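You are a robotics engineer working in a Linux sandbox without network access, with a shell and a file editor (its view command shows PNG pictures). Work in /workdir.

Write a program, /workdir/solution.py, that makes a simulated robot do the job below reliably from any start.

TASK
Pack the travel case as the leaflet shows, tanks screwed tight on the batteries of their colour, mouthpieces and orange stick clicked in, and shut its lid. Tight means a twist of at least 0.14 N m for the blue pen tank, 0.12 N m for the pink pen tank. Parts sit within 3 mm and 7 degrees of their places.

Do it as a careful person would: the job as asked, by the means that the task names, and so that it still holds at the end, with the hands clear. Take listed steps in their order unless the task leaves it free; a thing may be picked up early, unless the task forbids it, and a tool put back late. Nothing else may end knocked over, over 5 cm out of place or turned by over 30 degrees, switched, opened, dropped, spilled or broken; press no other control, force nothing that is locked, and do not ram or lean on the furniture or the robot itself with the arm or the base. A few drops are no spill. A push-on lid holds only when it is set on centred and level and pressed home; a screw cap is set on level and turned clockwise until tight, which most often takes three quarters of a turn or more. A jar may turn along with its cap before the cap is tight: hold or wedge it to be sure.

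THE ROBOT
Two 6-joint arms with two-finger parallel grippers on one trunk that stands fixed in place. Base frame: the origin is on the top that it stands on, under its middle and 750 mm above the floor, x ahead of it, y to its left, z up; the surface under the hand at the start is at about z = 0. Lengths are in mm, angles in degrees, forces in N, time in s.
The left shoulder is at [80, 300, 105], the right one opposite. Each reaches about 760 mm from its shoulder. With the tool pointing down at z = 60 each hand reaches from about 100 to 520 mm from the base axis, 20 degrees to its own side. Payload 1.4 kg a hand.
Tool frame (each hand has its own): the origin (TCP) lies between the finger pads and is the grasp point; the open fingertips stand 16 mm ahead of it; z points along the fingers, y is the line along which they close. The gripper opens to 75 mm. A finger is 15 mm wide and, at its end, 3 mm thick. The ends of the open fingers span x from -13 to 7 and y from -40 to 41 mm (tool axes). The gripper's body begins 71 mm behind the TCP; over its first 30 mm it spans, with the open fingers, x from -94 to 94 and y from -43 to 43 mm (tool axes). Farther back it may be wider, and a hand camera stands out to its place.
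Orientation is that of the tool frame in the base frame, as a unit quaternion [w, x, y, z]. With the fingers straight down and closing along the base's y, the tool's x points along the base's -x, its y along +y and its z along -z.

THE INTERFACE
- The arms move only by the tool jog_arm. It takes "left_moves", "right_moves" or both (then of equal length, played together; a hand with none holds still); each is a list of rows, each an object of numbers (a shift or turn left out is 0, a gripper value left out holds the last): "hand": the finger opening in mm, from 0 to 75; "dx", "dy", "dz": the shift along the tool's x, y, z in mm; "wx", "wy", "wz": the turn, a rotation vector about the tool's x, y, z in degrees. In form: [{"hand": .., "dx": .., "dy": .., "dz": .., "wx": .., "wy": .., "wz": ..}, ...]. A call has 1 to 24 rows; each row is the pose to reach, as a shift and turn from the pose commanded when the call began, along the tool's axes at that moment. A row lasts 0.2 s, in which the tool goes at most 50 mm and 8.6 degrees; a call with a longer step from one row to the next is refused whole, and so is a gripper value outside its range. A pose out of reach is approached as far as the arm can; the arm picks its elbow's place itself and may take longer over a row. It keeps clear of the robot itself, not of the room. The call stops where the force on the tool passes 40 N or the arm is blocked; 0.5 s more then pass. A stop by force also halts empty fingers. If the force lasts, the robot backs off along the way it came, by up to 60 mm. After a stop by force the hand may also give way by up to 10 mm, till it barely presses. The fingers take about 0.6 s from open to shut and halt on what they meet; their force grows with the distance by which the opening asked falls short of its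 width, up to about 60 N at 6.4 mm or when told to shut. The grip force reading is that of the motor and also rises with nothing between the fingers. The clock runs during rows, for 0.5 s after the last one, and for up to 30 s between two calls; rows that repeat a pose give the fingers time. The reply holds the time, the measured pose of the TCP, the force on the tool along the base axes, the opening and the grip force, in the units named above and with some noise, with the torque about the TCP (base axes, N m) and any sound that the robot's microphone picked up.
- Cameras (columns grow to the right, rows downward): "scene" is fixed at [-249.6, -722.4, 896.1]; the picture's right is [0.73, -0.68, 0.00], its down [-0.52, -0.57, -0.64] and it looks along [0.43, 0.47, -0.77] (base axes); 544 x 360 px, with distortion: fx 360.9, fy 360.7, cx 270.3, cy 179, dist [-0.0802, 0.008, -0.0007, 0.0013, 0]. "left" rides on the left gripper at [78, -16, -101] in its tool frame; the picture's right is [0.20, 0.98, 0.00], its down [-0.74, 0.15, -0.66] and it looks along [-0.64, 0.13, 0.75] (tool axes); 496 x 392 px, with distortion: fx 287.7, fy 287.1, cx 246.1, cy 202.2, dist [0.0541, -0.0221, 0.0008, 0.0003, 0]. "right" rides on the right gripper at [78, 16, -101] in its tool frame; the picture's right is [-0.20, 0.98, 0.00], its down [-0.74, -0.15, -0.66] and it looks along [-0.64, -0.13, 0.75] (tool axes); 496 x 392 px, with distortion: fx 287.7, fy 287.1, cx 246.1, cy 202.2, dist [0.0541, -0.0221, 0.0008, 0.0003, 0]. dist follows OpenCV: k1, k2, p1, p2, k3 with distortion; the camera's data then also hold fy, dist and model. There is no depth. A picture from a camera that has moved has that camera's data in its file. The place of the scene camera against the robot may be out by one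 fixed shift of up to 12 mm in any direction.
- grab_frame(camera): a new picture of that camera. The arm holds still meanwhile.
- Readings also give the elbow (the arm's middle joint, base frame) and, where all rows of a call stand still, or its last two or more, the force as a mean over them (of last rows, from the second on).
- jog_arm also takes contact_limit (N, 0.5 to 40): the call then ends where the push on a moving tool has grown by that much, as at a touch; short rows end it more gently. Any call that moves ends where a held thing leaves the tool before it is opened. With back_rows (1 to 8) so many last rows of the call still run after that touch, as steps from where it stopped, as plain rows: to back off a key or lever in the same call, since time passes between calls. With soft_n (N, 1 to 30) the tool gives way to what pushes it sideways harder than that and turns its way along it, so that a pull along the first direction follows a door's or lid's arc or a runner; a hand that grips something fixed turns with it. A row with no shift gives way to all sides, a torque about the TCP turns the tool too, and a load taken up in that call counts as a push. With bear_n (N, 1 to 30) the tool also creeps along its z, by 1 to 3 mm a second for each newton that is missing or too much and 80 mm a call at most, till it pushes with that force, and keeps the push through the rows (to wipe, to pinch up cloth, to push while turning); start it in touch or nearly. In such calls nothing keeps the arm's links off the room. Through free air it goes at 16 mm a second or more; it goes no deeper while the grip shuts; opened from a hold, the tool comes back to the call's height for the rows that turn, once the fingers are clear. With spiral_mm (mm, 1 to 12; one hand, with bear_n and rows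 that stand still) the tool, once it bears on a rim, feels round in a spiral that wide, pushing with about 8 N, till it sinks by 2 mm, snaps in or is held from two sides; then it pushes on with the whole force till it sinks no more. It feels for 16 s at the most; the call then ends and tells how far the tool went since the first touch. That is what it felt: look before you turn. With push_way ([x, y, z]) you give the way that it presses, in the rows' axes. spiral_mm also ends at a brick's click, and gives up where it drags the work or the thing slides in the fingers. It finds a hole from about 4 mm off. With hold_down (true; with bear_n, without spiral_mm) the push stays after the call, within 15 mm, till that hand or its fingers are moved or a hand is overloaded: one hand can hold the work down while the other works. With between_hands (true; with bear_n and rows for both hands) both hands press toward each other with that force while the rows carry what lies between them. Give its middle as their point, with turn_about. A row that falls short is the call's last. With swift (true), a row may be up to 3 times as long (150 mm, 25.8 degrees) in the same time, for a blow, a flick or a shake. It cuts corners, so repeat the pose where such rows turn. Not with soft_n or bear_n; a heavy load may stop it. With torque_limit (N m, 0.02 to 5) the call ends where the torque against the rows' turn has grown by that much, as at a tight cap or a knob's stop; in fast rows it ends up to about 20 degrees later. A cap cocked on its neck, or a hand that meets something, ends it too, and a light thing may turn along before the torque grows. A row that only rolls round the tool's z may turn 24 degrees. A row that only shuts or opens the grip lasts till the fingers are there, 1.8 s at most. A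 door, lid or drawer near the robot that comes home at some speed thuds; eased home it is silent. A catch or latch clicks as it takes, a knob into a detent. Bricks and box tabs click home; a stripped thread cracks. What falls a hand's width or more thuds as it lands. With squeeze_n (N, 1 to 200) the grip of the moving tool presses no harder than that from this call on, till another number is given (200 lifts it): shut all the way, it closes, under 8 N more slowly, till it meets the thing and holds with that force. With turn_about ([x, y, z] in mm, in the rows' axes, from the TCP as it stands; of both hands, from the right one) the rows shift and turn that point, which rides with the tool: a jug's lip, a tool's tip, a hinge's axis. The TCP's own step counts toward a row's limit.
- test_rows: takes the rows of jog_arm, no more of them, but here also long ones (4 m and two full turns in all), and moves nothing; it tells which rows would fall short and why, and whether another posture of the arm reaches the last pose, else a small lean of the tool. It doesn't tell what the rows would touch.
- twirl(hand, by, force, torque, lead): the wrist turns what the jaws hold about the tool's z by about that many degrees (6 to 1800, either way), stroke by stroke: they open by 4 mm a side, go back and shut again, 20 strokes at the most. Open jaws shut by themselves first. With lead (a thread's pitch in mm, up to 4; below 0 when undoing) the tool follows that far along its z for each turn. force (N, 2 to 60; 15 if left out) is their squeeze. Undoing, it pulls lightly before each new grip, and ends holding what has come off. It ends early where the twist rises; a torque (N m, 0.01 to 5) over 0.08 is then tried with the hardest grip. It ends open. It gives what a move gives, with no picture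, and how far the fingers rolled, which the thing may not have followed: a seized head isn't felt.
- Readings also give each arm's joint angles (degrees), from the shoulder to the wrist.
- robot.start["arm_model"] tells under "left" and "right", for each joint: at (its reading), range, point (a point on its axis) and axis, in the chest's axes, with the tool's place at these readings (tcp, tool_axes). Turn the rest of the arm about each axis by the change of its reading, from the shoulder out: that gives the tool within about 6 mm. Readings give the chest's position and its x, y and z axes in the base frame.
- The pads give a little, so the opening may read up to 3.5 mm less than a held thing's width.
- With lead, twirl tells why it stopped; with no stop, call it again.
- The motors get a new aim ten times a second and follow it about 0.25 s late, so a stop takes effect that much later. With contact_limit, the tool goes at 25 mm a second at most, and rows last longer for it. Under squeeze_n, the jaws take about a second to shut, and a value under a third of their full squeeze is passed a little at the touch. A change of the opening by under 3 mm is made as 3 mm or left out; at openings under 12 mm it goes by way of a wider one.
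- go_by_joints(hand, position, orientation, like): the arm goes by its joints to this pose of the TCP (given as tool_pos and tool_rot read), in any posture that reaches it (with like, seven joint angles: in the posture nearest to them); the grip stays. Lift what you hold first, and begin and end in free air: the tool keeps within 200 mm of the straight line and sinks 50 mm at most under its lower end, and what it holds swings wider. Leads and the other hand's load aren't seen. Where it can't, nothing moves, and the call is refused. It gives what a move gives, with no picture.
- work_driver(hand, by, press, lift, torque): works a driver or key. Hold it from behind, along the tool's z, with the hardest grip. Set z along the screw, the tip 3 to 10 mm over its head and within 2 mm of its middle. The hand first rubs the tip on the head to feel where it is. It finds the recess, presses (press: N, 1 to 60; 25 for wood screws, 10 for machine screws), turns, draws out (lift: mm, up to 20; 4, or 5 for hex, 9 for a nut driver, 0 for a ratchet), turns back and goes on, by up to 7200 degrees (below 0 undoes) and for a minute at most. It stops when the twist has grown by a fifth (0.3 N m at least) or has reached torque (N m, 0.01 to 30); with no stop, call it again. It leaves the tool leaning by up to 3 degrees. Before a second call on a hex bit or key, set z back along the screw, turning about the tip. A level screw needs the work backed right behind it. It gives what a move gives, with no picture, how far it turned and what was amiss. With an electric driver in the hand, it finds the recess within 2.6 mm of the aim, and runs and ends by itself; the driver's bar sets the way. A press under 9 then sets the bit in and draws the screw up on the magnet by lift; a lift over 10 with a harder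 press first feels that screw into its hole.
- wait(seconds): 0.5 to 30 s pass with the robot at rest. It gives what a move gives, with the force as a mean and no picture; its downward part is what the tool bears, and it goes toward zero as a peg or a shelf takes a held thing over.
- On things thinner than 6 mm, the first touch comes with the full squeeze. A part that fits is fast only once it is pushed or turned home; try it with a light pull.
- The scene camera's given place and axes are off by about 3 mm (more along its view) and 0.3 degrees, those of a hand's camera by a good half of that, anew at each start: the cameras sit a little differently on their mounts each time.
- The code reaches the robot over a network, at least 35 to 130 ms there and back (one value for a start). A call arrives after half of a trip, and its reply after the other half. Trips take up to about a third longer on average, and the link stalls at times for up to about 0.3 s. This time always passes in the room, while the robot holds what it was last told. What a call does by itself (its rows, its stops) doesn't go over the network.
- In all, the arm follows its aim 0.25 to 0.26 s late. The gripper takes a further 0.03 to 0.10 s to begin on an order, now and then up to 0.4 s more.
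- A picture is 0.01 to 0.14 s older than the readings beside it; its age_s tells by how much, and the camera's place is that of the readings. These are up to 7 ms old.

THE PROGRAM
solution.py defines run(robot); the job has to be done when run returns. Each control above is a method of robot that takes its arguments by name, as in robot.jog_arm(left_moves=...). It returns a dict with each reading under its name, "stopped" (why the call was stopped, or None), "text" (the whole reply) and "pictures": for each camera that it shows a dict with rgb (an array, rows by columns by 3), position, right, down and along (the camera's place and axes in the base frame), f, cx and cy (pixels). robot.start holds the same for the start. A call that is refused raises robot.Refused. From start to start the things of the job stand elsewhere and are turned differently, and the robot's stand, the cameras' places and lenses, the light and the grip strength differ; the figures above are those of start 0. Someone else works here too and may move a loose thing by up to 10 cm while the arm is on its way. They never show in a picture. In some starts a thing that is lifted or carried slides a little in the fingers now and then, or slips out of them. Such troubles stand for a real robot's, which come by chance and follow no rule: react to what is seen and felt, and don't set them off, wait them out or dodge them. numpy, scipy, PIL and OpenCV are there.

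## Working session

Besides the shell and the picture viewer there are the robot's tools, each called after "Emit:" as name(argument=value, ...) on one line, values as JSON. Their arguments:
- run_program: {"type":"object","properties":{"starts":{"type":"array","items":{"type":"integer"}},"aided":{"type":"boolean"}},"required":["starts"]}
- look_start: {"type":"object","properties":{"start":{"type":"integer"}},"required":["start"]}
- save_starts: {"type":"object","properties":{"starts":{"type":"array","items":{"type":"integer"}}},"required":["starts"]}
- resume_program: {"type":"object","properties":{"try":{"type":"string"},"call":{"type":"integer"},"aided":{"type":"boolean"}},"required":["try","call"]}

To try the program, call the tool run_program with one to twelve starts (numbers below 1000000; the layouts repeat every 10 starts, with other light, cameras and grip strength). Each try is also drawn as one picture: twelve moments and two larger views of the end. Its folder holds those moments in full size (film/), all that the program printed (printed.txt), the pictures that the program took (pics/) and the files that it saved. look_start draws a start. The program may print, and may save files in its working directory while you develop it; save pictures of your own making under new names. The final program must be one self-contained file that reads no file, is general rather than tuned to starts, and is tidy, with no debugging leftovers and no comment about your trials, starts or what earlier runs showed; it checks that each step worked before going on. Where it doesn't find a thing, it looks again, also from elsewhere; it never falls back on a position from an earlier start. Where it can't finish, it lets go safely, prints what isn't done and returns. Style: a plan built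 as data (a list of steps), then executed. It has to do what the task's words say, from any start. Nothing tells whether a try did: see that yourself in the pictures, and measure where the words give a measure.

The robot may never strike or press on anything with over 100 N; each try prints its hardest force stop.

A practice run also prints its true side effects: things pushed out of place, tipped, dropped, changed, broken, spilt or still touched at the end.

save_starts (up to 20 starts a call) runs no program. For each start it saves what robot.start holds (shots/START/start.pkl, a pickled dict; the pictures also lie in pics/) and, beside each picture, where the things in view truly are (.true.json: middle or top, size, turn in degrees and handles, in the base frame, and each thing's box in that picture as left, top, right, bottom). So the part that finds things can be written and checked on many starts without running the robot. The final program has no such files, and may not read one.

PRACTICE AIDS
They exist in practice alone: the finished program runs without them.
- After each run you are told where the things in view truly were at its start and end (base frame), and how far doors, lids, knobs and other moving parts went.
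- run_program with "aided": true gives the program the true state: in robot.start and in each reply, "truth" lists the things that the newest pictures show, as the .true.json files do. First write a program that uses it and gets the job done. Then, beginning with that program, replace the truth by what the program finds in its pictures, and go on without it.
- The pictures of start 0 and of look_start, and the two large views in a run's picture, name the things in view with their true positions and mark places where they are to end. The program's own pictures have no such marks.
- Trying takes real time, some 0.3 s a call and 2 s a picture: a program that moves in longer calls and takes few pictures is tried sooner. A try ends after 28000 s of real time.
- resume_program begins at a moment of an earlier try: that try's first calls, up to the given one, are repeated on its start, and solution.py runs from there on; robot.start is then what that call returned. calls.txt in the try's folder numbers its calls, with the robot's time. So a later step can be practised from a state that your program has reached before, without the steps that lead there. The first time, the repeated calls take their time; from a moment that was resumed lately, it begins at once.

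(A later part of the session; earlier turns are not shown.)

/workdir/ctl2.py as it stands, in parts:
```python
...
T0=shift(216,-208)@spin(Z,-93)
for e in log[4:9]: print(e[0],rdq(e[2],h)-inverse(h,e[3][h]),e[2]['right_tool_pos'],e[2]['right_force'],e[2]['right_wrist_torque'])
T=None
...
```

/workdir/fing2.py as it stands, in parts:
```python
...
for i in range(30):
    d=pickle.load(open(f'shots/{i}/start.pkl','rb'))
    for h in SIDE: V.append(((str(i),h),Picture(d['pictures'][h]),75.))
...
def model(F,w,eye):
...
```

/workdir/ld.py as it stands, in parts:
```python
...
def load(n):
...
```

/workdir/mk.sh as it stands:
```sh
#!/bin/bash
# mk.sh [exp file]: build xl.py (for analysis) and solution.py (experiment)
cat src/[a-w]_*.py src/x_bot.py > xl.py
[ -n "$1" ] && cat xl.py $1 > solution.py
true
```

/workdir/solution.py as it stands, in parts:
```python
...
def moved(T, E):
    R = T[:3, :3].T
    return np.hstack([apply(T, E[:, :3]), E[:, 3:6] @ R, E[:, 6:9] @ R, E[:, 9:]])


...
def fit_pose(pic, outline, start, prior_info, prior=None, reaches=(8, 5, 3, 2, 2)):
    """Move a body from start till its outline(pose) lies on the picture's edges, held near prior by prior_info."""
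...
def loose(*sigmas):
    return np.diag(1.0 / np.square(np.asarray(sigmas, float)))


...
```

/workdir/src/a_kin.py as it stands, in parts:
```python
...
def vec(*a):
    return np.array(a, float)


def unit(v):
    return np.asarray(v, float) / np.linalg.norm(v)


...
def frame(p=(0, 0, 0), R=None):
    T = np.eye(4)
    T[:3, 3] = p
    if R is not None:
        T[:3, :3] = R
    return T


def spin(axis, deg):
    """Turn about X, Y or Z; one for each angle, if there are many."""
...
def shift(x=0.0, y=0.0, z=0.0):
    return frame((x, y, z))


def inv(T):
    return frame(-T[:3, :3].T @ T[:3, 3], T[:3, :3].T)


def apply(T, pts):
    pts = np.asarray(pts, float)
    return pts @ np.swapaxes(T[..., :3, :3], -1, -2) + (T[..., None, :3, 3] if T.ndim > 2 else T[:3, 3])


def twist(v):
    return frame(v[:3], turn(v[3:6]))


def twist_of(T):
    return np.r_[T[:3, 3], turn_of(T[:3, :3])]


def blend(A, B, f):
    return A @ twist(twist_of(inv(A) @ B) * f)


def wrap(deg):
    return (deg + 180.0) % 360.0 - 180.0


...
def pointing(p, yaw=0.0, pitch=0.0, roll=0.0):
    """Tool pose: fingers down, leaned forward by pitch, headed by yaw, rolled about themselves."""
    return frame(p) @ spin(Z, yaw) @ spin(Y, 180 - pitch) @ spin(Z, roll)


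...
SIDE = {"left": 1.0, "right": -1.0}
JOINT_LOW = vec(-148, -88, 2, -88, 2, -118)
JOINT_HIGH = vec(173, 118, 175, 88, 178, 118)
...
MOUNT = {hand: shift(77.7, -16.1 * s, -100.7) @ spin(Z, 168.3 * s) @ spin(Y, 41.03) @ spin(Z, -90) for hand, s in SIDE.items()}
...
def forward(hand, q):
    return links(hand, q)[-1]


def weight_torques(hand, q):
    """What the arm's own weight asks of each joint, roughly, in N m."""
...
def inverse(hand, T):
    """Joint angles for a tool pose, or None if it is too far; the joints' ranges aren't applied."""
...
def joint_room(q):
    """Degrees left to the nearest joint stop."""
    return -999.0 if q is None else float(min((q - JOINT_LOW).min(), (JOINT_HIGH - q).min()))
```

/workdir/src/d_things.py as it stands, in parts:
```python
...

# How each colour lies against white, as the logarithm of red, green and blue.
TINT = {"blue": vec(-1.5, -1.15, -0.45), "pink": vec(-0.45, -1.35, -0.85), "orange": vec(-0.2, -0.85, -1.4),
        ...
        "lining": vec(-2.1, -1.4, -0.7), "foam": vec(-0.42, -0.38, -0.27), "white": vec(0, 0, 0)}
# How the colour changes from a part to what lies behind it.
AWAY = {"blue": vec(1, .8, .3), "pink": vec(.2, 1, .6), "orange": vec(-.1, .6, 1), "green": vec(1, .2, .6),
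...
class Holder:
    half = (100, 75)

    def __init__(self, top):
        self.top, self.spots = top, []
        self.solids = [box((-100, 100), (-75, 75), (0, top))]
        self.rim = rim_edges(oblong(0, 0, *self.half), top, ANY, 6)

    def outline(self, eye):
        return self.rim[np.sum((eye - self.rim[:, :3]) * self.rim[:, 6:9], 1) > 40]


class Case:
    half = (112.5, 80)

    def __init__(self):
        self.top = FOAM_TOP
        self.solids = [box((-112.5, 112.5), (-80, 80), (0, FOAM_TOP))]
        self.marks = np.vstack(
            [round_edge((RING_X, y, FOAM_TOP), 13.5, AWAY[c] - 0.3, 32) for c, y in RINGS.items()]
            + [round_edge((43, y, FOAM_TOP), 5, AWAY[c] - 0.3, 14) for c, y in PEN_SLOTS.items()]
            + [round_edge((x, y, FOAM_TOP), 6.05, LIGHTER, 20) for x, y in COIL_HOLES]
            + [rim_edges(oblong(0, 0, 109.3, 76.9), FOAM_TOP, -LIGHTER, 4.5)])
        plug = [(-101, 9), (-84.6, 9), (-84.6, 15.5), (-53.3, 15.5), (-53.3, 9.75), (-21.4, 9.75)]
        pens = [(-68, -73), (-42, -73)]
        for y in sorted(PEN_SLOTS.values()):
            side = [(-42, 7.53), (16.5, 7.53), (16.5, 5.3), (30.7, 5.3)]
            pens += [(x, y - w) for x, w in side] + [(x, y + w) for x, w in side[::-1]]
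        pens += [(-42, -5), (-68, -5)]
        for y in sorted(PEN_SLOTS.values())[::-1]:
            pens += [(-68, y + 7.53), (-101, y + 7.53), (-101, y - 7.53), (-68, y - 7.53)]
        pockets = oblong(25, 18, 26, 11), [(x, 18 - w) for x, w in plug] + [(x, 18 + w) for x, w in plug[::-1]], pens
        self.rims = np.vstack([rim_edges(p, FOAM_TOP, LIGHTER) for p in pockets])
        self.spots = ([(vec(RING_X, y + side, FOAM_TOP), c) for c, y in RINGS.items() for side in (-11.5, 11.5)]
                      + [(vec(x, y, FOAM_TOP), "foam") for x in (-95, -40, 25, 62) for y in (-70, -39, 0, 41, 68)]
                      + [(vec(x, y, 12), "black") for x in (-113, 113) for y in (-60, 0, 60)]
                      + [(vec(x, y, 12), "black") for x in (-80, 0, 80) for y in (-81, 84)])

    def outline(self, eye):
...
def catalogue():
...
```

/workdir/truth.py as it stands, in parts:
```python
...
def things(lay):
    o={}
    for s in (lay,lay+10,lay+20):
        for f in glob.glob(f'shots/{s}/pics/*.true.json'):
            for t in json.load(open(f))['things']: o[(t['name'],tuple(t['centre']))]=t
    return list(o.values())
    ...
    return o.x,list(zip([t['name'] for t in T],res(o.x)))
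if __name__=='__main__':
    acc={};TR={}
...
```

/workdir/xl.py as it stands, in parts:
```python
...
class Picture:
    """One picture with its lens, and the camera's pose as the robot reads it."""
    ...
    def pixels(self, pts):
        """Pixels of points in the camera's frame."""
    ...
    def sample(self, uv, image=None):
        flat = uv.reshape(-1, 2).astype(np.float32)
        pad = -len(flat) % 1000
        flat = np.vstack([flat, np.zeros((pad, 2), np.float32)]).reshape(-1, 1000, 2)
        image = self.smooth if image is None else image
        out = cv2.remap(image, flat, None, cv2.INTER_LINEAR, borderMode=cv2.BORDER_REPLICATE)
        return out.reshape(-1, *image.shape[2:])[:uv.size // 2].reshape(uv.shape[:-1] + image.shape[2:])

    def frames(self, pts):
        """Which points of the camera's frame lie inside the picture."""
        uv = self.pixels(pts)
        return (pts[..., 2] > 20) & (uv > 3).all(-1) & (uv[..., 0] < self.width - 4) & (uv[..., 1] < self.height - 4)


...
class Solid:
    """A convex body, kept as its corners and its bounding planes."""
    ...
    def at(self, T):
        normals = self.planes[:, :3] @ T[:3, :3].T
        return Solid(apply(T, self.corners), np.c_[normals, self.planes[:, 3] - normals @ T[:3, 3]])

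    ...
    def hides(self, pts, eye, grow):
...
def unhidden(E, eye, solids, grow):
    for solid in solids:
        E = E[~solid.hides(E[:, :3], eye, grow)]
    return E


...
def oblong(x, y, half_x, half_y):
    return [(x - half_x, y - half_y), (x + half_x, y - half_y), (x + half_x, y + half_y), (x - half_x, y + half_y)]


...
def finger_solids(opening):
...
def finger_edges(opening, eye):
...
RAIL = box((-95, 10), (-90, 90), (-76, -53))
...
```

```bash
cd /workdir && python3 - <<'E'
s=open('src/d_things.py').read()
a=s.index('# How each colour lies'); b=s.index('# How the colour changes')
s=s[:a]+'''# The way each colour leans from grey, in the logarithms of red, green and blue.
HUE = {"blue": vec(-.17, -.06, .23), "pink": vec(.24, -.21, -.03), "orange": vec(.44, -.01, -.43),
       "green": vec(-.27, .27, 0), "yellow": vec(.3, .18, -.48), "brown": vec(.2, -.02, -.18),
       "red": vec(.54, -.28, -.26), "brass": vec(.24, .07, -.31), "lining": vec(-.37, -.05, .42)}
'''+s[b:]
s=s.replace('''for x in (-80, 0, 80) for y in (-81, 84)])''','''for x in (-80, 0, 80) for y in (-81, 84)]
                      + [(vec(x, y, 0), "white") for x in (-135, 135) for y in (-95, -30)])''')
open('src/d_things.py','w').write(s)
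E
cat > src/e_search.py <<'E'


# ---------------------------------------------------------------- finding a body anywhere in a picture

GRID = 3.0


def likeness(pic):
    """For each colour's name, a picture of how like it each pixel is, from 0 to 1."""
    logs = np.log(pic.smooth + 10)
    small = cv2.resize(logs, None, fx=1 / 8, fy=1 / 8, interpolation=cv2.INTER_AREA)
    light = small.mean(2)
    cast = np.median((small - light[..., None])[light > np.percentile(light, 70)], 0)
    white = cv2.GaussianBlur(cv2.dilate(light, np.ones((13, 13), np.uint8)), (0, 0), 4)
    dark = cv2.resize(white, (pic.width, pic.height)) - logs.mean(2)
    tint = logs - cast - logs.mean(2, keepdims=True)
    strength = np.linalg.norm(tint, axis=2)
    maps = {"black": (dark - 0.6) / 0.4 - 4 * np.maximum(strength - 0.15, 0), "white": (0.6 - dark) / 0.3,
            "foam": np.minimum((tint[..., 2] - tint[..., 0]) / 0.06, np.minimum((0.25 - strength) / 0.1, (1.1 - dark) / 0.3))}
    for name, hue in HUE.items():
        along = tint @ unit(hue)
        maps[name] = (along - 1.3 * np.sqrt(np.maximum(strength ** 2 - along ** 2, 0)) - 0.04) / 0.14
    return {name: np.clip(m, 0, 1).astype(np.float32) for name, m in maps.items()}


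def search(pic, camera, hidden, spots, middle, half, count=3):
    """The places (score, x, y, yaw) near middle at which a body's coloured spots suit the picture best."""
    pad = int(max(np.linalg.norm(p[:2]) for p, _ in spots) / GRID) + 2
    xs, ys = (middle[k] + GRID * np.arange(-int(half[k] / GRID) - pad, int(half[k] / GRID) + pad) for k in range(2))
    ground = np.stack(np.meshgrid(xs, ys, [0.0], indexing="ij"), -1)[:, :, 0]
    maps, views, layers = likeness(pic), {}, []
    for p, colour in spots:
        z = round(p[2] / 2) * 2
        if (z, colour) not in views:
            pts = apply(inv(camera), ground + z * Z)
            uv = pic.pixels(pts)
            seen = (pic.frames(pts) & (pic.sample(uv, hidden) < 0.5)).astype(np.float32)
            like = pic.sample(uv, maps[colour]) * seen
            if colour in HUE and colour != "lining":
                like = cv2.dilate(like, np.ones((2, 2), np.uint8)) - 1.5 * cv2.blur(like, (17, 17))
            elif colour == "black":
                like = like - 0.7 * cv2.blur(like, (21, 21))
            views[z, colour] = (np.maximum(like, 0) - 0.3) * seen
        layers.append(views[z, colour])
    n, m = len(xs) - 2 * pad, len(ys) - 2 * pad
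    best, heading = np.full((n, m), -np.inf, np.float32), np.zeros((n, m))
    for yaw in range(0, 360, 2):
        score = np.zeros((n, m), np.float32)
        for layer, (i, j, _) in zip(layers, np.rint(apply(spin(Z, yaw), [p for p, _ in spots]) / GRID).astype(int) + pad):
            score += layer[i:i + n, j:j + m]
        heading[score > best] = yaw
        np.maximum(best, score, out=best)
    found = []
    for _ in range(count):
        i, j = np.unravel_index(best.argmax(), best.shape)
        found.append((best[i, j] / len(spots), xs[i + pad], ys[j + pad], heading[i, j]))
        best[max(i - 8, 0):i + 9, max(j - 8, 0):j + 9] = -np.inf
    return found
E
cat > src/f_belief.py <<'E'


# ---------------------------------------------------------------- where the hands and the bodies truly are

class Belief:
    """A Kalman filter over each arm's errors and the place (x, y, yaw) of each body on the table."""

    OFFSET, SAG, PLAY, FOOT, CAMERA = (slice(6 * k, 6 * k + 6) for k in range(5))
    PLAY_SIGMA = vec(0.12, 0.08, 0.08, 0.12, 0.15, 0.25)
    ARM_SIGMA = np.r_[2.5, 2.0, 2.0, 3.5, 2.5, 2.5, 0.01, 0.15, 0.25, 0.7, 1.0, 0.01, PLAY_SIGMA,
                      1.5, 1.5, 1.5, 0.3, 0.3, 0.3, 1.5, 1.5, 2.2, 0.15, 0.15, 0.15]
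    FIT_FLOOR = np.diag(np.square([0.08, 0.08, 0.08, 0.06, 0.06, 0.06]))

    def __init__(self, bodies):
        self.slots = {hand: np.arange(30) + 30 * k for k, hand in enumerate(SIDE)}
        self.slots.update({body: np.arange(3) + 60 + 3 * k for k, body in enumerate(bodies)})
        self.x = np.zeros(60 + 3 * len(bodies))
        self.P = np.diag(np.square(np.r_[self.ARM_SIGMA, self.ARM_SIGMA, np.ones(3 * len(bodies))]))

    def of(self, key, x=None):
        return (self.x if x is None else x)[self.slots[key]]

    def slack(self, hand, q, x=None):
        """True joint angles less those that are read."""
        e = self.of(hand, x)
        return e[self.OFFSET] + e[self.SAG] * weight_torques(hand, q) + e[self.PLAY]

    def links(self, hand, q, x=None):
        foot = twist(self.of(hand, x)[self.FOOT])
        return [foot @ T for T in links(hand, q + self.slack(hand, q, x))]

    def tool(self, hand, q, x=None):
        return self.links(hand, q, x)[-1]

    def mount(self, hand, x=None):
        return MOUNT[hand] @ twist(self.of(hand, x)[self.CAMERA])

    def body(self, body, x=None):
        px, py, yaw = self.of(body, x)
        return shift(px, py) @ spin(Z, yaw)

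    def joints(self, hand, T):
        """The joint readings at which the tool truly is at T, or None."""
        true = inverse(hand, inv(twist(self.of(hand)[self.FOOT])) @ T)
        return None if true is None else true - self.slack(hand, true - self.slack(hand, true))

    def put(self, body, place, mm, deg):
        k = self.slots[body]
        self.x[k], self.P[k, :], self.P[:, k] = place, 0, 0
        self.doubt(body, mm, deg)

    def doubt(self, body, mm, deg):
        k = self.slots[body]
        self.P[k, k] += np.square([mm, mm, deg])

    def stir(self, hand, travel):
        """A joint that moves takes up its play anew."""
        k, keep = self.slots[hand][self.PLAY], 0.3 + 0.65 * np.exp(-np.abs(travel) / 2)
        self.x[k] *= keep
        self.P[k, :] *= keep[:, None]
        self.P[:, k] *= keep
        self.P[k, k] += (1 - keep ** 2) * self.PLAY_SIGMA ** 2

    def expect(self, model, keys, x=None):
        """The pose that model(x) gives, its slopes, and its covariance."""
        x = self.x if x is None else x
        pose, H = model(x), np.zeros((6, len(x)))
        for k in np.concatenate([self.slots[key] for key in keys]):
            H[:, k] = twist_of(inv(pose) @ model(x + 0.01 * np.eye(len(x))[k])) / 0.01
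        return pose, H, H @ self.P @ H.T + self.FIT_FLOOR

    def learn(self, model, keys, fit):
        """Take in a fit that was made with what expect gave as its prior."""
        x = self.x
        for _ in range(3):
            pose, H, S = self.expect(model, keys, x)
            gain = self.P @ H.T @ np.linalg.inv(S)
            miss = twist_of(inv(pose) @ fit.pose)
            x = self.x + gain @ (miss + H @ (x - self.x))
            if np.abs(miss).max() < 1:
                break
        P = self.P - gain @ (S - np.linalg.inv(np.linalg.inv(S) + fit.info)) @ gain.T
        self.x, self.P = x, (P + P.T) / 2
E
cat > src/g_world.py <<'E'


# ---------------------------------------------------------------- the world as the program knows it

LINK_BALLS = [(1, [(0, 0, z) for z in range(0, 265, 44)], 42),
              (2, [(0, 0, 0), (-40, 0, 30)] + [(-60, 0, z) for z in range(65, 246, 45)], 38),
              (3, [(-15, 0, 35)], 36), (4, [(0, 0, 0), (-30, 0, 0), (-55, 0, 0), (0, 0, 40), (0, 0, 70)], 33),
              (6, [(x, y, -80) for x in (-70, -44, -18) for y in (-28, 0, 28)], 19)]
POLE = Solid([(x + r * a, r * b, z) for x, z, r in ((0, 0, 50), (0, 60, 45), (-260, 700, 45)) for a in (-1, 1) for b in (-1, 1)])


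def hand_balls(hand, opening):
    """Balls (x, y, z, radius) that fill the fingers and the camera, in the tool's frame."""
    balls = [(85, -17 * SIDE[hand], -111, 20)] + [(x, -0.2 * x * SIDE[hand], -112, 12) for x in (5, 30, 55)]
    for z, back, radius in ((14.3, -5.8, 2), (9, -10, 2.3), (2, -16, 3), (-7, -23, 3.8), (-19, -33, 6), (-36, -45, 9.5), (-56, -66, 14)):
        for x in np.linspace(6 - radius, back, 2 + int(-back // 18)):
            balls += [(x, s * (opening / 2 + radius), z, radius) for s in (-1, 1)]
    return np.array(balls, float)


def filling(shape):
    """Balls that fill a part."""
    if isinstance(shape, Round):
        return np.array([(0, 0, z, max(r0, r1)) for z0, z1, r0, r1, _ in shape.sections
                         for z in np.linspace(z0, z1, 2 + int((z1 - z0) / 9))])
    return np.array([(x, 0, z, y) for hx, y, z0, z1, _, _ in shape.boxes for x in (y - hx, hx - y)
                     for z in np.linspace(z0, z1, 4)])


class View:
    """A hand camera's picture, and the arm's joints and opening at that time."""

    def __init__(self, hand, pic, q, opening):
        self.hand, self.pic, self.q, self.opening = hand, pic, q, opening


class World:
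    def __init__(self, start):
        self.things = catalogue()
        self.bodies = [thing for thing in self.things.values() if thing.parent is None]
        self.belief = Belief(self.bodies)
        self.q, self.read, self.opening, self.force = {}, {}, {}, {}
        self.note(start)

    def note(self, reply):
        for hand in SIDE:
            w, x, y, z = reply[f"{hand}_tool_rot"]
            self.read[hand] = frame(reply[f"{hand}_tool_pos"], Rotation.from_quat([x, y, z, w]).as_matrix())
            q = inverse(hand, self.read[hand])
            if hand in self.q and np.abs(q - self.q[hand]).max() > 0.3:
                self.belief.stir(hand, q - self.q[hand])
            self.q[hand], self.opening[hand] = q, reply[f"{hand}_gripper_width"]
            self.force[hand] = vec(*reply[f"{hand}_force"])

    def pose(self, thing):
        if isinstance(thing, str):
            return self.belief.tool(thing, self.q[thing])
        return self.belief.body(thing) if thing.parent is None else self.pose(thing.parent) @ thing.local

    def family(self, thing):
        """A thing or a hand's load, with all that rides on it, as (thing, pose in the first one's frame)."""
        found = [] if isinstance(thing, str) else [(thing, np.eye(4))]
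        for child in self.things.values():
            if child.parent == thing:
                found += [(rider, child.local @ T) for rider, T in self.family(child)]
        return found

    def solids(self, parents, without=()):
        return [solid.at(self.pose(parent) @ T) for parent in parents for thing, T in self.family(parent)
                if thing not in without for solid in thing.shape.solids]

    def balls(self, hand, q, opening, loaded=True):
        """Centres, for each row of joint readings, and radii of balls that fill an arm and its load."""
        L = self.belief.links(hand, np.atleast_2d(q))
        ends = [hand_balls(hand, opening)]
        for thing, T in self.family(hand) if loaded else []:
            ends.append(filling(thing.shape))
            ends[-1][:, :3] = apply(T, ends[-1][:, :3])
        ends = np.vstack(ends)
        centres = [apply(L[k], pts) for k, pts, _ in LINK_BALLS] + [apply(L[6], ends[:, :3])]
        return np.concatenate(centres, 1), np.concatenate([[r] * len(pts) for _, pts, r in LINK_BALLS] + [ends[:, 3]])

    def robot_mask(self, pic, camera):
        """Where the arms stand in the scene camera's picture."""
        mask = np.zeros((pic.height, pic.width), np.float32)
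        for hand in SIDE:
            centres, radii = self.balls(hand, self.q[hand], self.opening[hand])
            for p, r in zip(apply(inv(camera), centres[0]), radii):
                if p[2] > 50:
                    cv2.circle(mask, np.rint(pic.pixels(p)).astype(int).tolist(), int((r + 6) * pic.f[0] / p[2]), 1, -1)
        return mask

    def spots(self, body):
        return [(apply(T, p), colour) for thing, T in self.family(body) for p, colour in thing.shape.spots]
E
./mk.sh && cat > ts1.py <<'E'
from ld import *
import time
TR=pickle.load(open('truth.pkl','rb')); NM={'case':'case','pen parts holder':'stand','refill holder':'tray'}
for s in range(30):
    st=pickle.load(open(f'shots/{s}/start.pkl','rb')); w=World(st); pic=Picture(st['pictures']['scene']); m=w.robot_mask(pic,pic.pose); o=''; t=time.time()
    for b in w.bodies:
        F=search(pic,pic.pose,m,w.spots(b),(250,0),(250,750)); tr=TR[s%10][NM[b.name]]
        e=np.array(F[0][1:])-tr; o+='| %.2f %.2f e %4.0f %4.0f %4.0f '%(F[0][0],F[1][0],e[0],e[1],wrap(e[2]))
    print('%2d'%s,o,'%.1f'%(time.time()-t))
E
python3 ts1.py
```

```text
 0 | 0.25 0.25 e   43  213  -69 | 0.46 0.21 e    4   14    2 | 0.41 0.14 e    8   10    4  0.8
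 1 | 0.33 0.25 e   10    1    1 | 0.53 0.18 e    5    5    2 | 0.35 0.13 e    6    4   -3  0.8
 2 | 0.24 0.20 e   -5   28    5 | 0.43 0.18 e    8   16   -0 | 0.52 0.11 e    6    8    1  0.7
 3 | 0.28 0.20 e    4    4    1 | 0.37 0.21 e    4    7   -4 | 0.47 0.10 e    3    2    0  0.7
 4 | 0.48 0.33 e    4    0    0 | 0.57 0.26 e    2   -0   -0 | 0.34 0.12 e    2    7    2  0.7
 5 | 0.47 0.33 e   -5    1   -1 | 0.56 0.28 e   -6    4    3 | 0.37 0.13 e   -7    7    3  0.7
 6 | 0.28 0.19 e   15   -5   -1 | 0.42 0.18 e    8  -10    2 | 0.34 0.15 e    4   -5    2  0.7
 7 | 0.20 0.14 e   13    4   -4 | 0.52 0.21 e    8    1   -2 | 0.43 0.14 e    7    1    1  0.7
 8 | 0.22 0.15 e   10    8    1 | 0.46 0.16 e   11   15    1 | 0.45 0.09 e    4    8   -2  0.7
 9 | 0.19 0.15 e   -4   14    1 | 0.47 0.14 e   -4   14    1 | 0.42 0.11 e   -6   14   -2  0.8
10 | 0.20 0.13 e    4    3    1 | 0.39 0.17 e    1   -4   -2 | 0.39 0.11 e   14    4   -0  0.8
11 | 0.24 0.16 e   -2    7    1 | 0.48 0.18 e   -4    2    2 | 0.51 0.09 e   -0   10    3  0.8
12 | 0.21 0.18 e  -11   13    3 | 0.47 0.16 e   -1   -5   -0 | 0.46 0.09 e   -3  -10    1  0.7
13 | 0.26 0.20 e    7    4    1 | 0.38 0.16 e    1   -5   -4 | 0.47 0.08 e    3   -1    0  0.8
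14 | 0.22 0.17 e    7    9    2 | 0.34 0.17 e   14   18    6 | 0.41 0.11 e    5    7   -2  0.7
15 | 0.15 0.09 e   10    4    1 | 0.45 0.18 e   15    7    1 | 0.13 0.11 e   11    7    5  0.8
16 | 0.23 0.21 e    6    7    5 | 0.42 0.19 e    5   11    2 | 0.18 0.10 e    1   10    2  0.8
17 | 0.13 0.10 e   -8   -5   -2 | 0.50 0.20 e    2   -5   -2 | 0.35 0.10 e   -2   -5   -3  0.8
18 | 0.20 0.18 e    4   -1    3 | 0.34 0.16 e   -4    0   -1 | 0.46 0.12 e   -2    5   -2  0.7
19 | 0.20 0.13 e   -1    8   -1 | 0.47 0.17 e  -10    2   -1 | 0.48 0.10 e    3    8    0  0.7
20 | 0.22 0.16 e   10    6   -1 | 0.42 0.22 e   13    8    2 | 0.49 0.15 e    5    7   -0  0.7
21 | 0.31 0.29 e   19   22    1 | 0.56 0.18 e   11    8   -2 | 0.53 0.10 e   18    7   -1  0.7
22 | 0.18 0.16 e    4   -2    3 | 0.57 0.21 e    2   -5    2 | 0.41 0.10 e   -0   -1    1  0.7
23 | 0.34 0.26 e    4    4   -1 | 0.40 0.18 e    1    1    2 | 0.41 0.09 e   -0    5   -2  0.7
24 | 0.20 0.12 e    7    6    0 | 0.46 0.17 e    2    3   -0 | 0.33 0.13 e    2    4   -4  0.7
25 | 0.49 0.34 e   -5   -2   -1 | 0.55 0.21 e   -9    4    3 | 0.32 0.12 e   -7    1    1  0.7
26 | 0.47 0.34 e    0    4   -1 | 0.56 0.23 e   -7    2   -2 | 0.13 0.09 e  -11   16   -4  0.7
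27 | 0.17 0.15 e    1   -8   -2 | 0.55 0.16 e    5   -8    0 | 0.43 0.09 e    7   -8    1  0.7
28 | 0.08 0.07 e  241   32 -123 | 0.45 0.17 e    2   -3    1 | 0.40 0.10 e    7   -1   -2  0.7
29 | 0.29 0.20 e    8   -1   -3 | 0.36 0.20 e   -1   -4   -3 | 0.46 0.10 e    3    8    4  0.7
```

```bash
cd /workdir && cat >> src/g_world.py <<'E'

    # ------------------------------------------------------------ seeing

    def camera(self, view, x=None):
        return self.belief.tool(view.hand, view.q, x) @ self.belief.mount(view.hand, x)

    def hand_solids(self, view):
        return [solid.at(inv(self.belief.mount(view.hand))) for solid in finger_solids(view.opening) + [RAIL]]

    def hand_mask(self, view):
        mask = np.zeros((view.pic.height, view.pic.width), np.float32)
        load = [solid.at(inv(self.camera(view))) for solid in self.solids([view.hand])]
        for solid in self.hand_solids(view) + load:
            cv2.fillConvexPoly(mask, cv2.convexHull(np.rint(view.pic.pixels(solid.corners)).astype(np.int32)), 1)
        return cv2.dilate(mask, np.ones((13, 13), np.uint8))

    def outline(self, view, members, eye_height=None):
        """A function that gives the edges of a group of things that the camera can see, for a pose of the group."""
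        things = [thing for thing, _ in members]
        fingers = self.hand_solids(view)
        others = [solid.at(inv(self.camera(view))) for solid in self.solids(self.bodies + list(SIDE), things)]
        own = [[solid.at(T) for solid in thing.shape.solids] for thing, T in members]

        def visible(pose):
            eye, found = inv(pose)[:3, 3], []
            for i, (thing, T) in enumerate(members):
                E = moved(T, thing.shape.outline(apply(inv(T), eye)))
                E = E[view.pic.frames(apply(pose, E[:, :3]))]
                found.append(unhidden(E, eye, sum(own[:i] + own[i + 1:], []), 0.8))
            E = unhidden(moved(pose, np.vstack(found)), np.zeros(3), others, 0.8)
            for solid in fingers:
                E = E[~solid.hides(1.6 * E[:, :3], np.zeros(3), 2.0)]
            return moved(inv(pose), E)
        return visible

    def fit_fingers(self, view):
        """Learn where the camera sits on the hand from the outline of the empty fingers."""
        def model(x):
            return inv(self.belief.mount(view.hand, x))
        start, _, S = self.belief.expect(model, [view.hand])
        E = finger_edges(view.opening, MOUNT[view.hand][:3, 3])
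        E = E[view.pic.frames(apply(start, E[:, :3]))]
        fit = fit_pose(view.pic, lambda _: E, start, np.linalg.inv(S), reaches=(12, 9, 6, 4, 3, 2, 2))
        if fit.share > 0.6:
            self.belief.learn(model, [view.hand], fit)
        return fit

    def fit_body(self, view, body, guess=None):
        """Fit a body, with all that stands on it, from where it is believed to be or from a guess (x, y, yaw)."""
        def model(x):
            return inv(self.camera(view, x)) @ self.belief.body(body, x)
        prior, _, S = self.belief.expect(model, [view.hand, body])
        start = prior if guess is None else inv(self.camera(view)) @ shift(*guess[:2]) @ spin(Z, guess[2])
        visible = self.outline(view, self.family(body))
        fit = fit_pose(view.pic, visible, start, np.linalg.inv(S), prior, (5, 4, 3, 2, 2) if guess is None else (8, 8, 6, 5, 4, 3, 2, 2))
        miss = twist_of(inv(prior) @ fit.pose)
        fit.surprise = math.sqrt(miss @ np.linalg.solve(S, miss))
        fit.take = lambda: self.belief.learn(model, [view.hand, body], fit)
        return fit

    def fit_part(self, view, part, mm, deg, reaches=(6, 4, 3, 2, 2), whole=True):
        """Fit a part, loose on its parent by so many mm and degrees along its own axes."""
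        seat = inv(self.camera(view)) @ self.pose(part.parent)
        members = self.family(part) if whole else [(part, np.eye(4))]
        fit = fit_pose(view.pic, self.outline(view, members), seat @ part.local, loose(*mm, *deg), reaches=reaches)
        fit.local = inv(seat) @ fit.pose
        return fit

    # ------------------------------------------------------------ keeping clear

    def floor(self, pts):
        """Away from the things of the job the table's load is unknown, so the arms stay the higher the farther out."""
        away = np.full(pts.shape[:-1], np.inf)
        for body in self.bodies:
            local = apply(inv(self.pose(body)), pts)[..., :2] - body.shape.ground[0]
            away = np.minimum(away, np.linalg.norm(np.maximum(np.abs(local) - body.shape.ground[1], 0), axis=-1))
        return np.clip(1.5 * (away - 70), 0, 235)

    def clearance(self, hand, opening, without=(), loaded=True, partner=True):
        """A function that gives, for rows of joint readings, the arm's least distance to anything."""
        solids = self.solids(self.bodies, without) + [POLE]
        planes = np.vstack([solid.planes for solid in solids]).astype(np.float32)
        cuts = np.cumsum([0] + [len(solid.planes) for solid in solids[:-1]])
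        other = OTHER[hand]
        mate, mate_radii = self.balls(other, self.q[other], self.opening[other])
        upper, outer = len(LINK_BALLS[0][1]), sum(len(pts) for _, pts, _ in LINK_BALLS[:3])
        foot = apply(shift(60, 300 * SIDE[hand]), [(0, y, z) for y, z in ((-65, -35), (65, -35), (0, 10), (0, 55))])

        def apart(a, ra, b, rb):
            return (np.linalg.norm(a[:, :, None] - b[:, None], axis=3) - ra[:, None] - rb).min((1, 2))

        def least(q):
            centres, radii = self.balls(hand, q, opening, loaded)
            free, r = centres[:, upper:].astype(np.float32), radii[upper:]
            gaps = np.maximum.reduceat(free @ planes[:, :3].T + planes[:, 3], cuts, axis=2).min(2)
            gaps = (np.minimum(gaps, free[..., 2] - self.floor(free)) - r).min(1)
            trunk = np.concatenate([centres[:, :upper], np.broadcast_to(foot, (len(centres), 4, 3))], 1)
            gaps = np.minimum(gaps, apart(centres[:, outer:], radii[outer:], trunk, np.r_[radii[:upper], [48] * 4]))
            return np.minimum(gaps, apart(centres, radii, mate, mate_radii) - 4) if partner else gaps
        return least


def route(start, goal, clearance, margin=18.0):
    """Corner points of a free way between two sets of joint readings, or None."""
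    ends = np.array([start, goal])
    allowed = clearance(ends) - 1.5

    def free(a, b):
        way = np.linspace(a, b, 2 + int(np.abs((b - a) * JOINT_REACH).sum() / 16))
        gone = np.linalg.norm((way[:, None] - ends) * JOINT_REACH, axis=2)
        need = np.minimum(margin, (allowed + 0.12 * gone).min(1))
        return all((clearance(way[k::4]) >= need[k::4]).all() for k in range(min(4, len(way))))

    def length(path):
        return np.linalg.norm(np.diff(path, axis=0) * JOINT_REACH, axis=1).sum()

    def branch(tree, k):
        return [] if k is None else branch(tree, tree[k][1]) + [tree[k][0]]

    if free(start, goal):
        return [start, goal]
    rng, trees, paths = np.random.default_rng(0), [[(start, None)], [(goal, None)]], []
    for attempt in range(1200):
        spread = 6 + min(attempt / 6, 45)
        q = start + (goal - start) * rng.uniform() if attempt % 3 else ends[rng.integers(2)]
        q = np.clip(q + rng.normal(size=6) * spread * vec(0.6, 1, 1, 1, 0.5, 1), JOINT_LOW + 4, JOINT_HIGH - 4)
        if clearance(q)[0] < margin / 2:
            continue
        joined = []
        for tree in trees:
            k = int(np.argmin([length([node, q]) for node, _ in tree]))
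            if free(tree[k][0], q):
                tree.append((q, k))
                joined.append(branch(tree, len(tree) - 1))
        if len(joined) == 2:
            paths.append(joined[0] + joined[1][-2::-1])
        if len(paths) >= 3:
            break
    for path in paths:
        k = 1
        while k < len(path) - 1:
            if free(path[k - 1], path[k + 1]):
                del path[k]
            else:
                k += 1
    return min(paths, key=length, default=None)
E
python3 - <<'E'
s=open('/workdir/src/a_kin.py').read()
s=s.replace('JOINT_LOW =','OTHER = {"left": "right", "right": "left"}\nJOINT_REACH = vec(5, 6, 6, 4, 3, 2)\nJOINT_LOW =')
open('/workdir/src/a_kin.py','w').write(s)
s=open('/workdir/src/d_things.py').read()
s=s.replace("    half = (100, 75)\n","    ground = (0, 0), (100, 75)\n").replace("oblong(0, 0, *self.half)","oblong(0, 0, 100, 75)").replace("    half = (112.5, 80)\n","    ground = (0, 45), (112.5, 125)\n")
open('/workdir/src/d_things.py','w').write(s)
s=open('/workdir/src/g_world.py').read()
s=s.replace(", eye_height=None","")
open('/workdir/src/g_world.py','w').write(s)
E
cat > src/h_arm.py <<'E'


# ---------------------------------------------------------------- moving an arm

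class Trouble(Exception):
    """A step didn't go as it should."""


class Arm:
    """One arm. Poses given to it are true poses of its tool in the base frame."""

    def __init__(self, robot, world, hand):
        self.robot, self.world, self.hand = robot, world, hand
        self.aim = world.read[hand]
        self.asked = world.opening[hand]

    @property
    def pose(self):
        return self.world.pose(self.hand)

    @property
    def q(self):
        return self.world.q[self.hand]

    @property
    def opening(self):
        return self.world.opening[self.hand]

    def joints(self, T):
        return self.world.belief.joints(self.hand, T)

    def reading(self, T):
        q = self.joints(T)
        if joint_room(q) < 0:
            raise Trouble(f"the {self.hand} hand can't reach {np.round(T[:3, 3])}")
        return forward(self.hand, q)

    def call(self, control, **arguments):
        reply = getattr(self.robot, control)(**arguments)
        self.world.note(reply)
        return reply

    def play(self, aims, opening=None, **options):
        """Send commanded poses as rows; gives the last reply."""
        for k in range(0, len(aims), 24):
            rows = [dict(zip(("dx", "dy", "dz", "wx", "wy", "wz"), twist_of(inv(self.aim) @ T).round(4).tolist()))
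                    for T in aims[k:k + 24]]
            if opening is not None:
                rows, self.asked = [dict(row, hand=float(opening)) for row in rows], opening
            reply = self.call("jog_arm", **{f"{self.hand}_moves": rows}, **options)
            self.aim = aims[k:k + 24][-1]
            if reply["stopped"] or any("reach" in key for key in reply):
                self.aim = self.world.read[self.hand]
                break
        return reply

    def line(self, goal, step, turn_step=5.0):
        way = twist_of(inv(self.aim) @ goal)
        count = max(1, math.ceil(np.linalg.norm(way[:3]) / step), math.ceil(np.linalg.norm(way[3:]) / turn_step))
        return [blend(self.aim, goal, (k + 1) / count) for k in range(count)]

    def slide(self, T, step=12.0, **options):
        """Go straight to T."""
        return self.play(self.line(self.reading(T), step), **options)

    def nudge(self, T, step=12.0, **options):
        """Move by what is missing to T, whatever the arm's lag is now."""
        return self.play(self.line(self.aim @ inv(self.world.read[self.hand]) @ self.reading(T), step), **options)

    def travel(self, T, opening=None):
        """Go to T by a way that is clear of everything."""
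        self.travel_joints(inverse(self.hand, self.reading(T)), opening)

    def travel_joints(self, goal, opening=None):
        path = route(self.q, goal, self.world.clearance(self.hand, max(self.opening, opening or 0)))
        if path is None:
            raise Trouble(f"no free way for the {self.hand} hand")
        aims = []
        for a, b in zip([inverse(self.hand, self.aim)] + path[1:], path[1:]):
            way = forward(self.hand, np.linspace(a, b, 41))
            steps = np.array([twist_of(inv(A) @ B) for A, B in zip(way, way[1:])])
            rows = 40 * max(np.linalg.norm(steps[:, :3], axis=1).max() / 38, np.linalg.norm(steps[:, 3:], axis=1).max() / 7.5)
            share = np.r_[0.4, np.ones(math.ceil(rows)), 0.4].cumsum()
            aims += list(forward(self.hand, a + np.outer(share / share[-1], b - a)))
        reply = self.play(aims, opening)
        miss = twist_of(inv(self.world.read[self.hand]) @ aims[-1])
        if reply["stopped"] or np.linalg.norm(miss[:3]) > 15:
            self.aim = self.world.read[self.hand]
            raise Trouble(f"the {self.hand} hand was held up on its way: {reply['stopped']}")
        self.aim = blend(self.aim, self.world.read[self.hand], 0.3)

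    def settle(self, T, tip=(0, 0, 0), across=0.4, along=1.0, tries=8):
        """Correct the aim till a point of the tool is where it is at T; gives what is left, level and upright."""
        for attempt in range(tries + 1):
            miss = apply(T, tip) - apply(self.pose, tip)
            lean = np.linalg.norm(twist_of(inv(self.pose) @ T)[3:])
            if attempt == tries or (np.linalg.norm(miss[:2]) < across and abs(miss[2]) < along and lean < 1.0):
                return np.linalg.norm(miss[:2]), miss[2]
            self.nudge(T if lean > 0.6 else frame(miss) @ self.pose)

    def grip(self, opening, force=200.0):
        """Set the fingers; gives the opening that they come to."""
        self.play([self.aim], opening, squeeze_n=force)
        for _ in range(4):
            before = self.opening
            self.play([self.aim])
            if abs(self.opening - before) < 0.3:
                break
        return self.opening

    def look(self):
        pic = Picture(self.robot.grab_frame(camera=self.hand)["pictures"][self.hand])
        return View(self.hand, pic, self.q, self.opening)

    def best(self, ways, opening, without=(), loaded=True, least=1.5, partner=False):
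        """Of (cost, poses) pairs, the poses that are all in reach and clear, with the most room for the least cost."""
        clearance, ranked = self.world.clearance(self.hand, opening, without, loaded, partner), []
        for cost, poses in ways:
            joints = [self.joints(T) for T in poses]
            room = min(joint_room(q) for q in joints)
            if room > 2:
                gaps = clearance(np.array(joints))
                if gaps.min() > least:
                    ranked.append((np.minimum(gaps, 20).mean() + min(gaps.min(), 8) + 0.5 * min(room, 15) - cost, poses))
        return max(ranked, key=lambda entry: entry[0])[1] if ranked else None

    def heading(self, p):
        return math.degrees(math.atan2(p[1] - 300 * SIDE[self.hand], p[0] - 60))

    def distance(self, p):
        return math.hypot(p[0] - 60, p[1] - 300 * SIDE[self.hand])
E
cat > src/i_find.py <<'E'


# ---------------------------------------------------------------- finding the case and the holders

class Cell:
    """The robot and what it knows of its table."""

    def __init__(self, robot):
        self.robot, self.world = robot, World(robot.start)
        self.things = self.world.things
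        self.arms = {hand: Arm(robot, self.world, hand) for hand in SIDE}

    def nearest(self, p):
        return min(self.arms.values(), key=lambda arm: arm.distance(p))

    def lift_blind(self, arm):
        """Rise and draw in from where the hand stands, over whatever may be on the table."""
        here = arm.pose[:3, 3]
        heading = arm.heading(here)
        inward = min(0.0, 300 - arm.distance(here)) * vec(math.cos(math.radians(heading)), math.sin(math.radians(heading)), 0)
        for share, z, pitch in ((0, 175, 10), (0.5, 240, 25), (1, 320, 45)):
            T = pointing((here + share * inward) * vec(1, 1, 0) + max(z, here[2]) * Z, heading, pitch)
            if joint_room(arm.joints(T)) > 0:
                arm.slide(T, 30)

    def swing(self, arm, heading):
        goal = np.r_[-SIDE[arm.hand] * heading, arm.q[1:]]
        way = np.linspace(inverse(arm.hand, arm.aim), goal, 2 + int(abs(goal[0] - arm.q[0]) / 5))
        arm.play(list(forward(arm.hand, way[1:])))

    def scene_guesses(self, shots):
        """Likely places of each body, from scene pictures patched together where the arms hide them."""
        data, hidden = shots[-1]
        rgb = np.asarray(data["rgb"], np.float32)
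        for older, mask in shots[-2::-1]:
            both = (mask + hidden) == 0
            gain = np.median(rgb[both], 0) / np.median(np.asarray(older["rgb"])[both], 0)
            rgb = np.where((hidden > mask)[..., None], older["rgb"] * gain, rgb)
            hidden = np.minimum(hidden, mask)
        pic = Picture(dict(data, rgb=rgb))
        return {body: search(pic, pic.pose, hidden, self.world.spots(body), (230, 0), (300, 800)) for body in self.world.bodies}

    def scene_shot(self, data=None):
        data = data or self.robot.grab_frame(camera="scene")["pictures"]["scene"]
        pic = Picture(data)
        return data, self.world.robot_mask(pic, pic.pose)

    def overlook(self, arm, p, height, skip=0):
        """Bring the camera over a point, with the fingertips about that high; skip the best few ways."""
        ways, heading = [], arm.heading(p)
        for pitch in (0, 15, 25, 35):
            for roll in (0, -45, 45, -90, 90):
                for veer in (0, -25, 25):
                    T = pointing((0, 0, height + 16), heading + veer, pitch, roll)
                    camera = T @ MOUNT[arm.hand]
                    sight = camera[:3, :3] @ unit((0, -0.36, 1))
                    T = frame((p - camera[:3, 3] - sight * (p[2] - camera[2, 3]) / sight[2])) @ T
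                    ways.append((30 * (1 + sight[2]) + 0.02 * abs(roll) + 0.05 * abs(veer), [T]))
        for _ in range(skip + 1):
            poses = arm.best(ways, 75 if not self.world.family(arm.hand) else arm.opening, least=15, partner=True)
            if poses is None:
                raise Trouble(f"the {arm.hand} camera can't get over {np.round(p)}")
            ways = [way for way in ways if np.linalg.norm(way[1][0][:3, 3] - poses[0][:3, 3]) > 60]
        arm.travel(poses[0])
        return arm.look()

    def sight(self, view, body, span=130):
        """Pin a body down in a picture: where it is believed to be, or else anywhere near; tells whether it worked."""
        world, belief = self.world, self.world.belief
        fit = world.fit_body(view, body)
        if not (fit.share > 0.55 and fit.count > 40 and fit.surprise < 6):
            before = belief.x.copy(), belief.P.copy()
            belief.put(body, belief.of(body), 60, 30)
            camera, spots = world.camera(view), world.spots(body)
            guesses = [None] + [g[1:] for g in search(view.pic, camera, world.hand_mask(view), spots, belief.of(body), (span, span))]
            fit = max((world.fit_body(view, body, guess) for guess in guesses), key=lambda f: f.share * f.count)
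            trace("wide", body.name, fit.share, fit.count, fit.surprise)
            if not (fit.share > 0.55 and fit.count > 60 and fit.surprise < 6):
                belief.x, belief.P = before
                return False
        fit.take()
        trace("sight", body.name, fit.share, fit.count, fit.surprise, belief.of(body))
        return True

    def survey(self):
        world = self.world
        shots = [self.scene_shot(self.robot.start["pictures"]["scene"])]
        for arm in self.arms.values():
            self.lift_blind(arm)
        for heading in (50, -5):
            for arm in self.arms.values():
                self.swing(arm, heading * SIDE[arm.hand])
            shots.append(self.scene_shot())
        guesses = self.scene_guesses(shots)
        for body in world.bodies:
            trace("guess", body.name, guesses[body][0], guesses[body][1][0])
            world.belief.put(body, guesses[body][0][1:], 12, 3)
        for body in world.bodies:
            p = world.pose(body)[:3, 3]
            for arm in self.arms.values():
                if arm is self.nearest(p) or arm.distance(p) < 480:
                    for height in (200, 130):
                        view = self.overlook(arm, world.pose(body)[:3, 3], height)
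                        f = world.fit_fingers(view)
                        trace("fingers", arm.hand, f.share, f.count, world.belief.of(arm.hand)[24:27])
                        if not self.sight(view, body):
                            raise Trouble(f"{body.name} not seen")
                    self.park(arm)

    def park(self, arm):
        heading = 15 * SIDE[arm.hand]
        arm.travel(pointing(vec(60, 300 * SIDE[arm.hand], 290) + apply(spin(Z, heading), 210 * X), heading, 40))
E
cat > src/x_bot.py <<'E'

import pickle, time
np.set_printoptions(precision=2,suppress=True,linewidth=170)
def rdpose(r,h):
    q=r[h+'_tool_rot']; return frame(r[h+'_tool_pos'],Rotation.from_quat([q[1],q[2],q[3],q[0]]).as_matrix())
def rdq(r,h): return np.delete(np.array(r[h+'_joint angles']),2)
TRACE=[]; REC=[None]
def _fmt(a):
    if isinstance(a,(float,np.floating)): return '%.2f'%a
    if isinstance(a,(tuple,list,np.ndarray)): return '['+' '.join(_fmt(b) for b in a)+']'
    return str(a)
def trace(*a):
    TRACE.append('%d '%(len(REC[0].log) if REC[0] else 0)+' '.join(_fmt(b) for b in a))
def snapshot(w):
    return dict(x=w.belief.x.copy(),P=w.belief.P.astype(np.float32),q=dict(w.q),opening=dict(w.opening),
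                things={n:(getattr(t.parent,'name',t.parent),None if t.local is None else t.local.copy()) for n,t in w.things.items()})
class Rec:
    def __init__(s,robot): s.r=robot; s.start=robot.start; s.log=[]; s.world=None; s.Refused=getattr(robot,'Refused',ValueError); REC[0]=s
    def __getattr__(s,name):
        def f(**k):
            r=getattr(s.r,name)(**k)
            s.log.append([name,k,r,snapshot(s.world) if name=='grab_frame' and s.world else None])
            odd=[(a,v) for a,v in r.items() if v and not a.startswith(('left_','right_','left j','right j','chest','clock','text','pictures','truth','taken'))]
            if odd: trace('   !',name,odd)
            return r
        return f
    def save(s):
        pickle.dump((s.start,s.log),open('log.pkl','wb')); open('trace.txt','w').write('\n'.join(TRACE)+'\n')
def run(robot):
    rec=Rec(robot)
    try: experiment(rec)
    except Exception:
        import traceback; trace(traceback.format_exc()); print(TRACE[-1][-300:])
    finally: rec.save()
E
cat > exp/e4.py <<'E'

def experiment(robot):
    c=Cell(robot); robot.world=c.world
    c.survey()
    for h in SIDE: trace(h,c.world.belief.of(h))
E
./mk.sh exp/e4.py
cat > fake.py <<'E'
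# dry run of solution.py: perfect arm; vision is stubbed with the truth
import pickle,sys,time,numpy as np
g={'__name__':'sol'}; exec(compile(open('solution.py').read(),'solution.py','exec'),g); globals().update({k:v for k,v in g.items() if not k.startswith('__')})
TR=pickle.load(open('truth.pkl','rb')); NM={'case':'case','pen parts holder':'stand','refill holder':'tray'}
class Fake:
    Refused=ValueError
    def __init__(s,i):
        s.start=pickle.load(open(f'shots/{i}/start.pkl','rb')); s.T={h:rdpose(s.start,h) for h in SIDE}; s.w={h:75. for h in SIDE}; s.t=0; s.n=0; s.p=0
    def reply(s):
        r={'stopped':None,'text':'','clock':s.t}; s.n+=1
        for h in SIDE:
            x,y,z,w=Rotation.from_matrix(s.T[h][:3,:3]).as_quat()
            r.update({h+'_tool_pos':list(s.T[h][:3,3]),h+'_tool_rot':[w,x,y,z],h+'_gripper_width':s.w[h],h+'_force':[0,0,0],h+'_wrist_torque':[0,0,0],h+'_finger_force':0})
        return r
    def jog_arm(s,**k):
        for h in SIDE:
            rows=k.get(h+'_moves',[]); T0=s.T[h]; assert len(rows)<=24
            for r in rows:
                T=T0@twist([r.get(a,0) for a in('dx','dy','dz','wx','wy','wz')]); d=twist_of(inv(s.T[h])@T)
                assert np.linalg.norm(d[:3])<=50 and (np.linalg.norm(d[3:])<=8.6 or np.linalg.norm(d[3:5])<.01 and abs(d[5])<=24),d
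                assert joint_room(inverse(h,T))>-.5,(h,inverse(h,T)); s.T[h]=T; s.t+=.2
                if 'hand' in r: s.w[h]=max(r['hand'],getattr(s,'width',0)) if r['hand']<3 else r['hand']
        s.t+=.5; return s.reply()
    def wait(s,**k): return s.reply()
    twirl=wait
    def grab_frame(s,camera): s.p+=1; return {'pictures':s.start['pictures']}
class F:
    share=1;count=200;surprise=0
    def take(s): pass
def fit_part(self,view,part,*a,**k): f=F(); f.local=part.local; return f
World.fit_fingers=lambda *a:F(); World.fit_body=lambda *a:F(); World.fit_part=fit_part
for i in map(int,sys.argv[1:]):
    Cell.scene_guesses=lambda self,shots:{b:[(1,*TR[i%10][NM[b.name]])]*3 for b in self.world.bodies}
    f=Fake(i); t=time.time(); del TRACE[:]; run(f); print(i,'calls',f.n,'pics',f.p,'robot s %.0f'%f.t,'cpu %.1f'%(time.time()-t))
E
python3 fake.py 0 1 2 3 4 5 6 7 8 9; rm -f log.pkl
```

```text
~~~~~~~~^^
  File "solution.py", line 1211, in survey
    view = self.overlook(arm, world.pose(body)[:3, 3], height)
  File "solution.py", line 1170, in overlook
    raise Trouble(f"the {arm.hand} camera can't get over {np.round(p)}")
sol.Trouble: the right camera can't get over [ 213. -240.    0.]

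0 calls 10 pics 2 robot s 21 cpu 0.4
~~~~~~~~^^
  File "solution.py", line 1211, in survey
    view = self.overlook(arm, world.pose(body)[:3, 3], height)
  File "solution.py", line 1170, in overlook
    raise Trouble(f"the {arm.hand} camera can't get over {np.round(p)}")
sol.Trouble: the right camera can't get over [ 216. -208.    0.]

1 calls 10 pics 2 robot s 18 cpu 0.2
~~~~~~~~^^
  File "solution.py", line 1211, in survey
    view = self.overlook(arm, world.pose(body)[:3, 3], height)
  File "solution.py", line 1170, in overlook
    raise Trouble(f"the {arm.hand} camera can't get over {np.round(p)}")
sol.Trouble: the right camera can't get over [ 218. -241.    0.]

2 calls 16 pics 6 robot s 34 cpu 0.7
~~~~~~~~^^
  File "solution.py", line 1211, in survey
    view = self.overlook(arm, world.pose(body)[:3, 3], height)
  File "solution.py", line 1170, in overlook
    raise Trouble(f"the {arm.hand} camera can't get over {np.round(p)}")
sol.Trouble: the right camera can't get over [ 201. -232.    0.]

3 calls 10 pics 2 robot s 18 cpu 0.2
~~~~~~~~^^
  File "solution.py", line 1211, in survey
    view = self.overlook(arm, world.pose(body)[:3, 3], height)
  File "solution.py", line 1170, in overlook
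    raise Trouble(f"the {arm.hand} camera can't get over {np.round(p)}")
sol.Trouble: the right camera can't get over [ 219. -231.    0.]

4 calls 10 pics 2 robot s 21 cpu 0.1
~~~~~~~~^^
  File "solution.py", line 1211, in survey
    view = self.overlook(arm, world.pose(body)[:3, 3], height)
  File "solution.py", line 1170, in overlook
    raise Trouble(f"the {arm.hand} camera can't get over {np.round(p)}")
sol.Trouble: the right camera can't get over [ 216. -238.    0.]

5 calls 10 pics 2 robot s 19 cpu 0.1
~~~~~~~~^^
  File "solution.py", line 1211, in survey
    view = self.overlook(arm, world.pose(body)[:3, 3], height)
  File "solution.py", line 1170, in overlook
    raise Trouble(f"the {arm.hand} camera can't get over {np.round(p)}")
sol.Trouble: the right camera can't get over [ 211. -202.    0.]

6 calls 10 pics 2 robot s 19 cpu 0.1
~~~~~~~~^^
  File "solution.py", line 1211, in survey
    view = self.overlook(arm, world.pose(body)[:3, 3], height)
  File "solution.py", line 1170, in overlook
    raise Trouble(f"the {arm.hand} camera can't get over {np.round(p)}")
sol.Trouble: the right camera can't get over [ 230. -346.    0.]

7 calls 16 pics 6 robot s 35 cpu 0.7
~~~~~~~~^^
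  File "solution.py", line 1211, in survey
    view = self.overlook(arm, world.pose(body)[:3, 3], height)
  File "solution.py", line 1170, in overlook
    raise Trouble(f"the {arm.hand} camera can't get over {np.round(p)}")
sol.Trouble: the right camera can't get over [ 216. -203.    0.]

8 calls 10 pics 2 robot s 18 cpu 0.2
~~~~~~~~^^
  File "solution.py", line 1211, in survey
    view = self.overlook(arm, world.pose(body)[:3, 3], height)
  File "solution.py", line 1170, in overlook
    raise Trouble(f"the {arm.hand} camera can't get over {np.round(p)}")
sol.Trouble: the right camera can't get over [ 212. -239.    0.]

9 calls 10 pics 2 robot s 18 cpu 0.3
```

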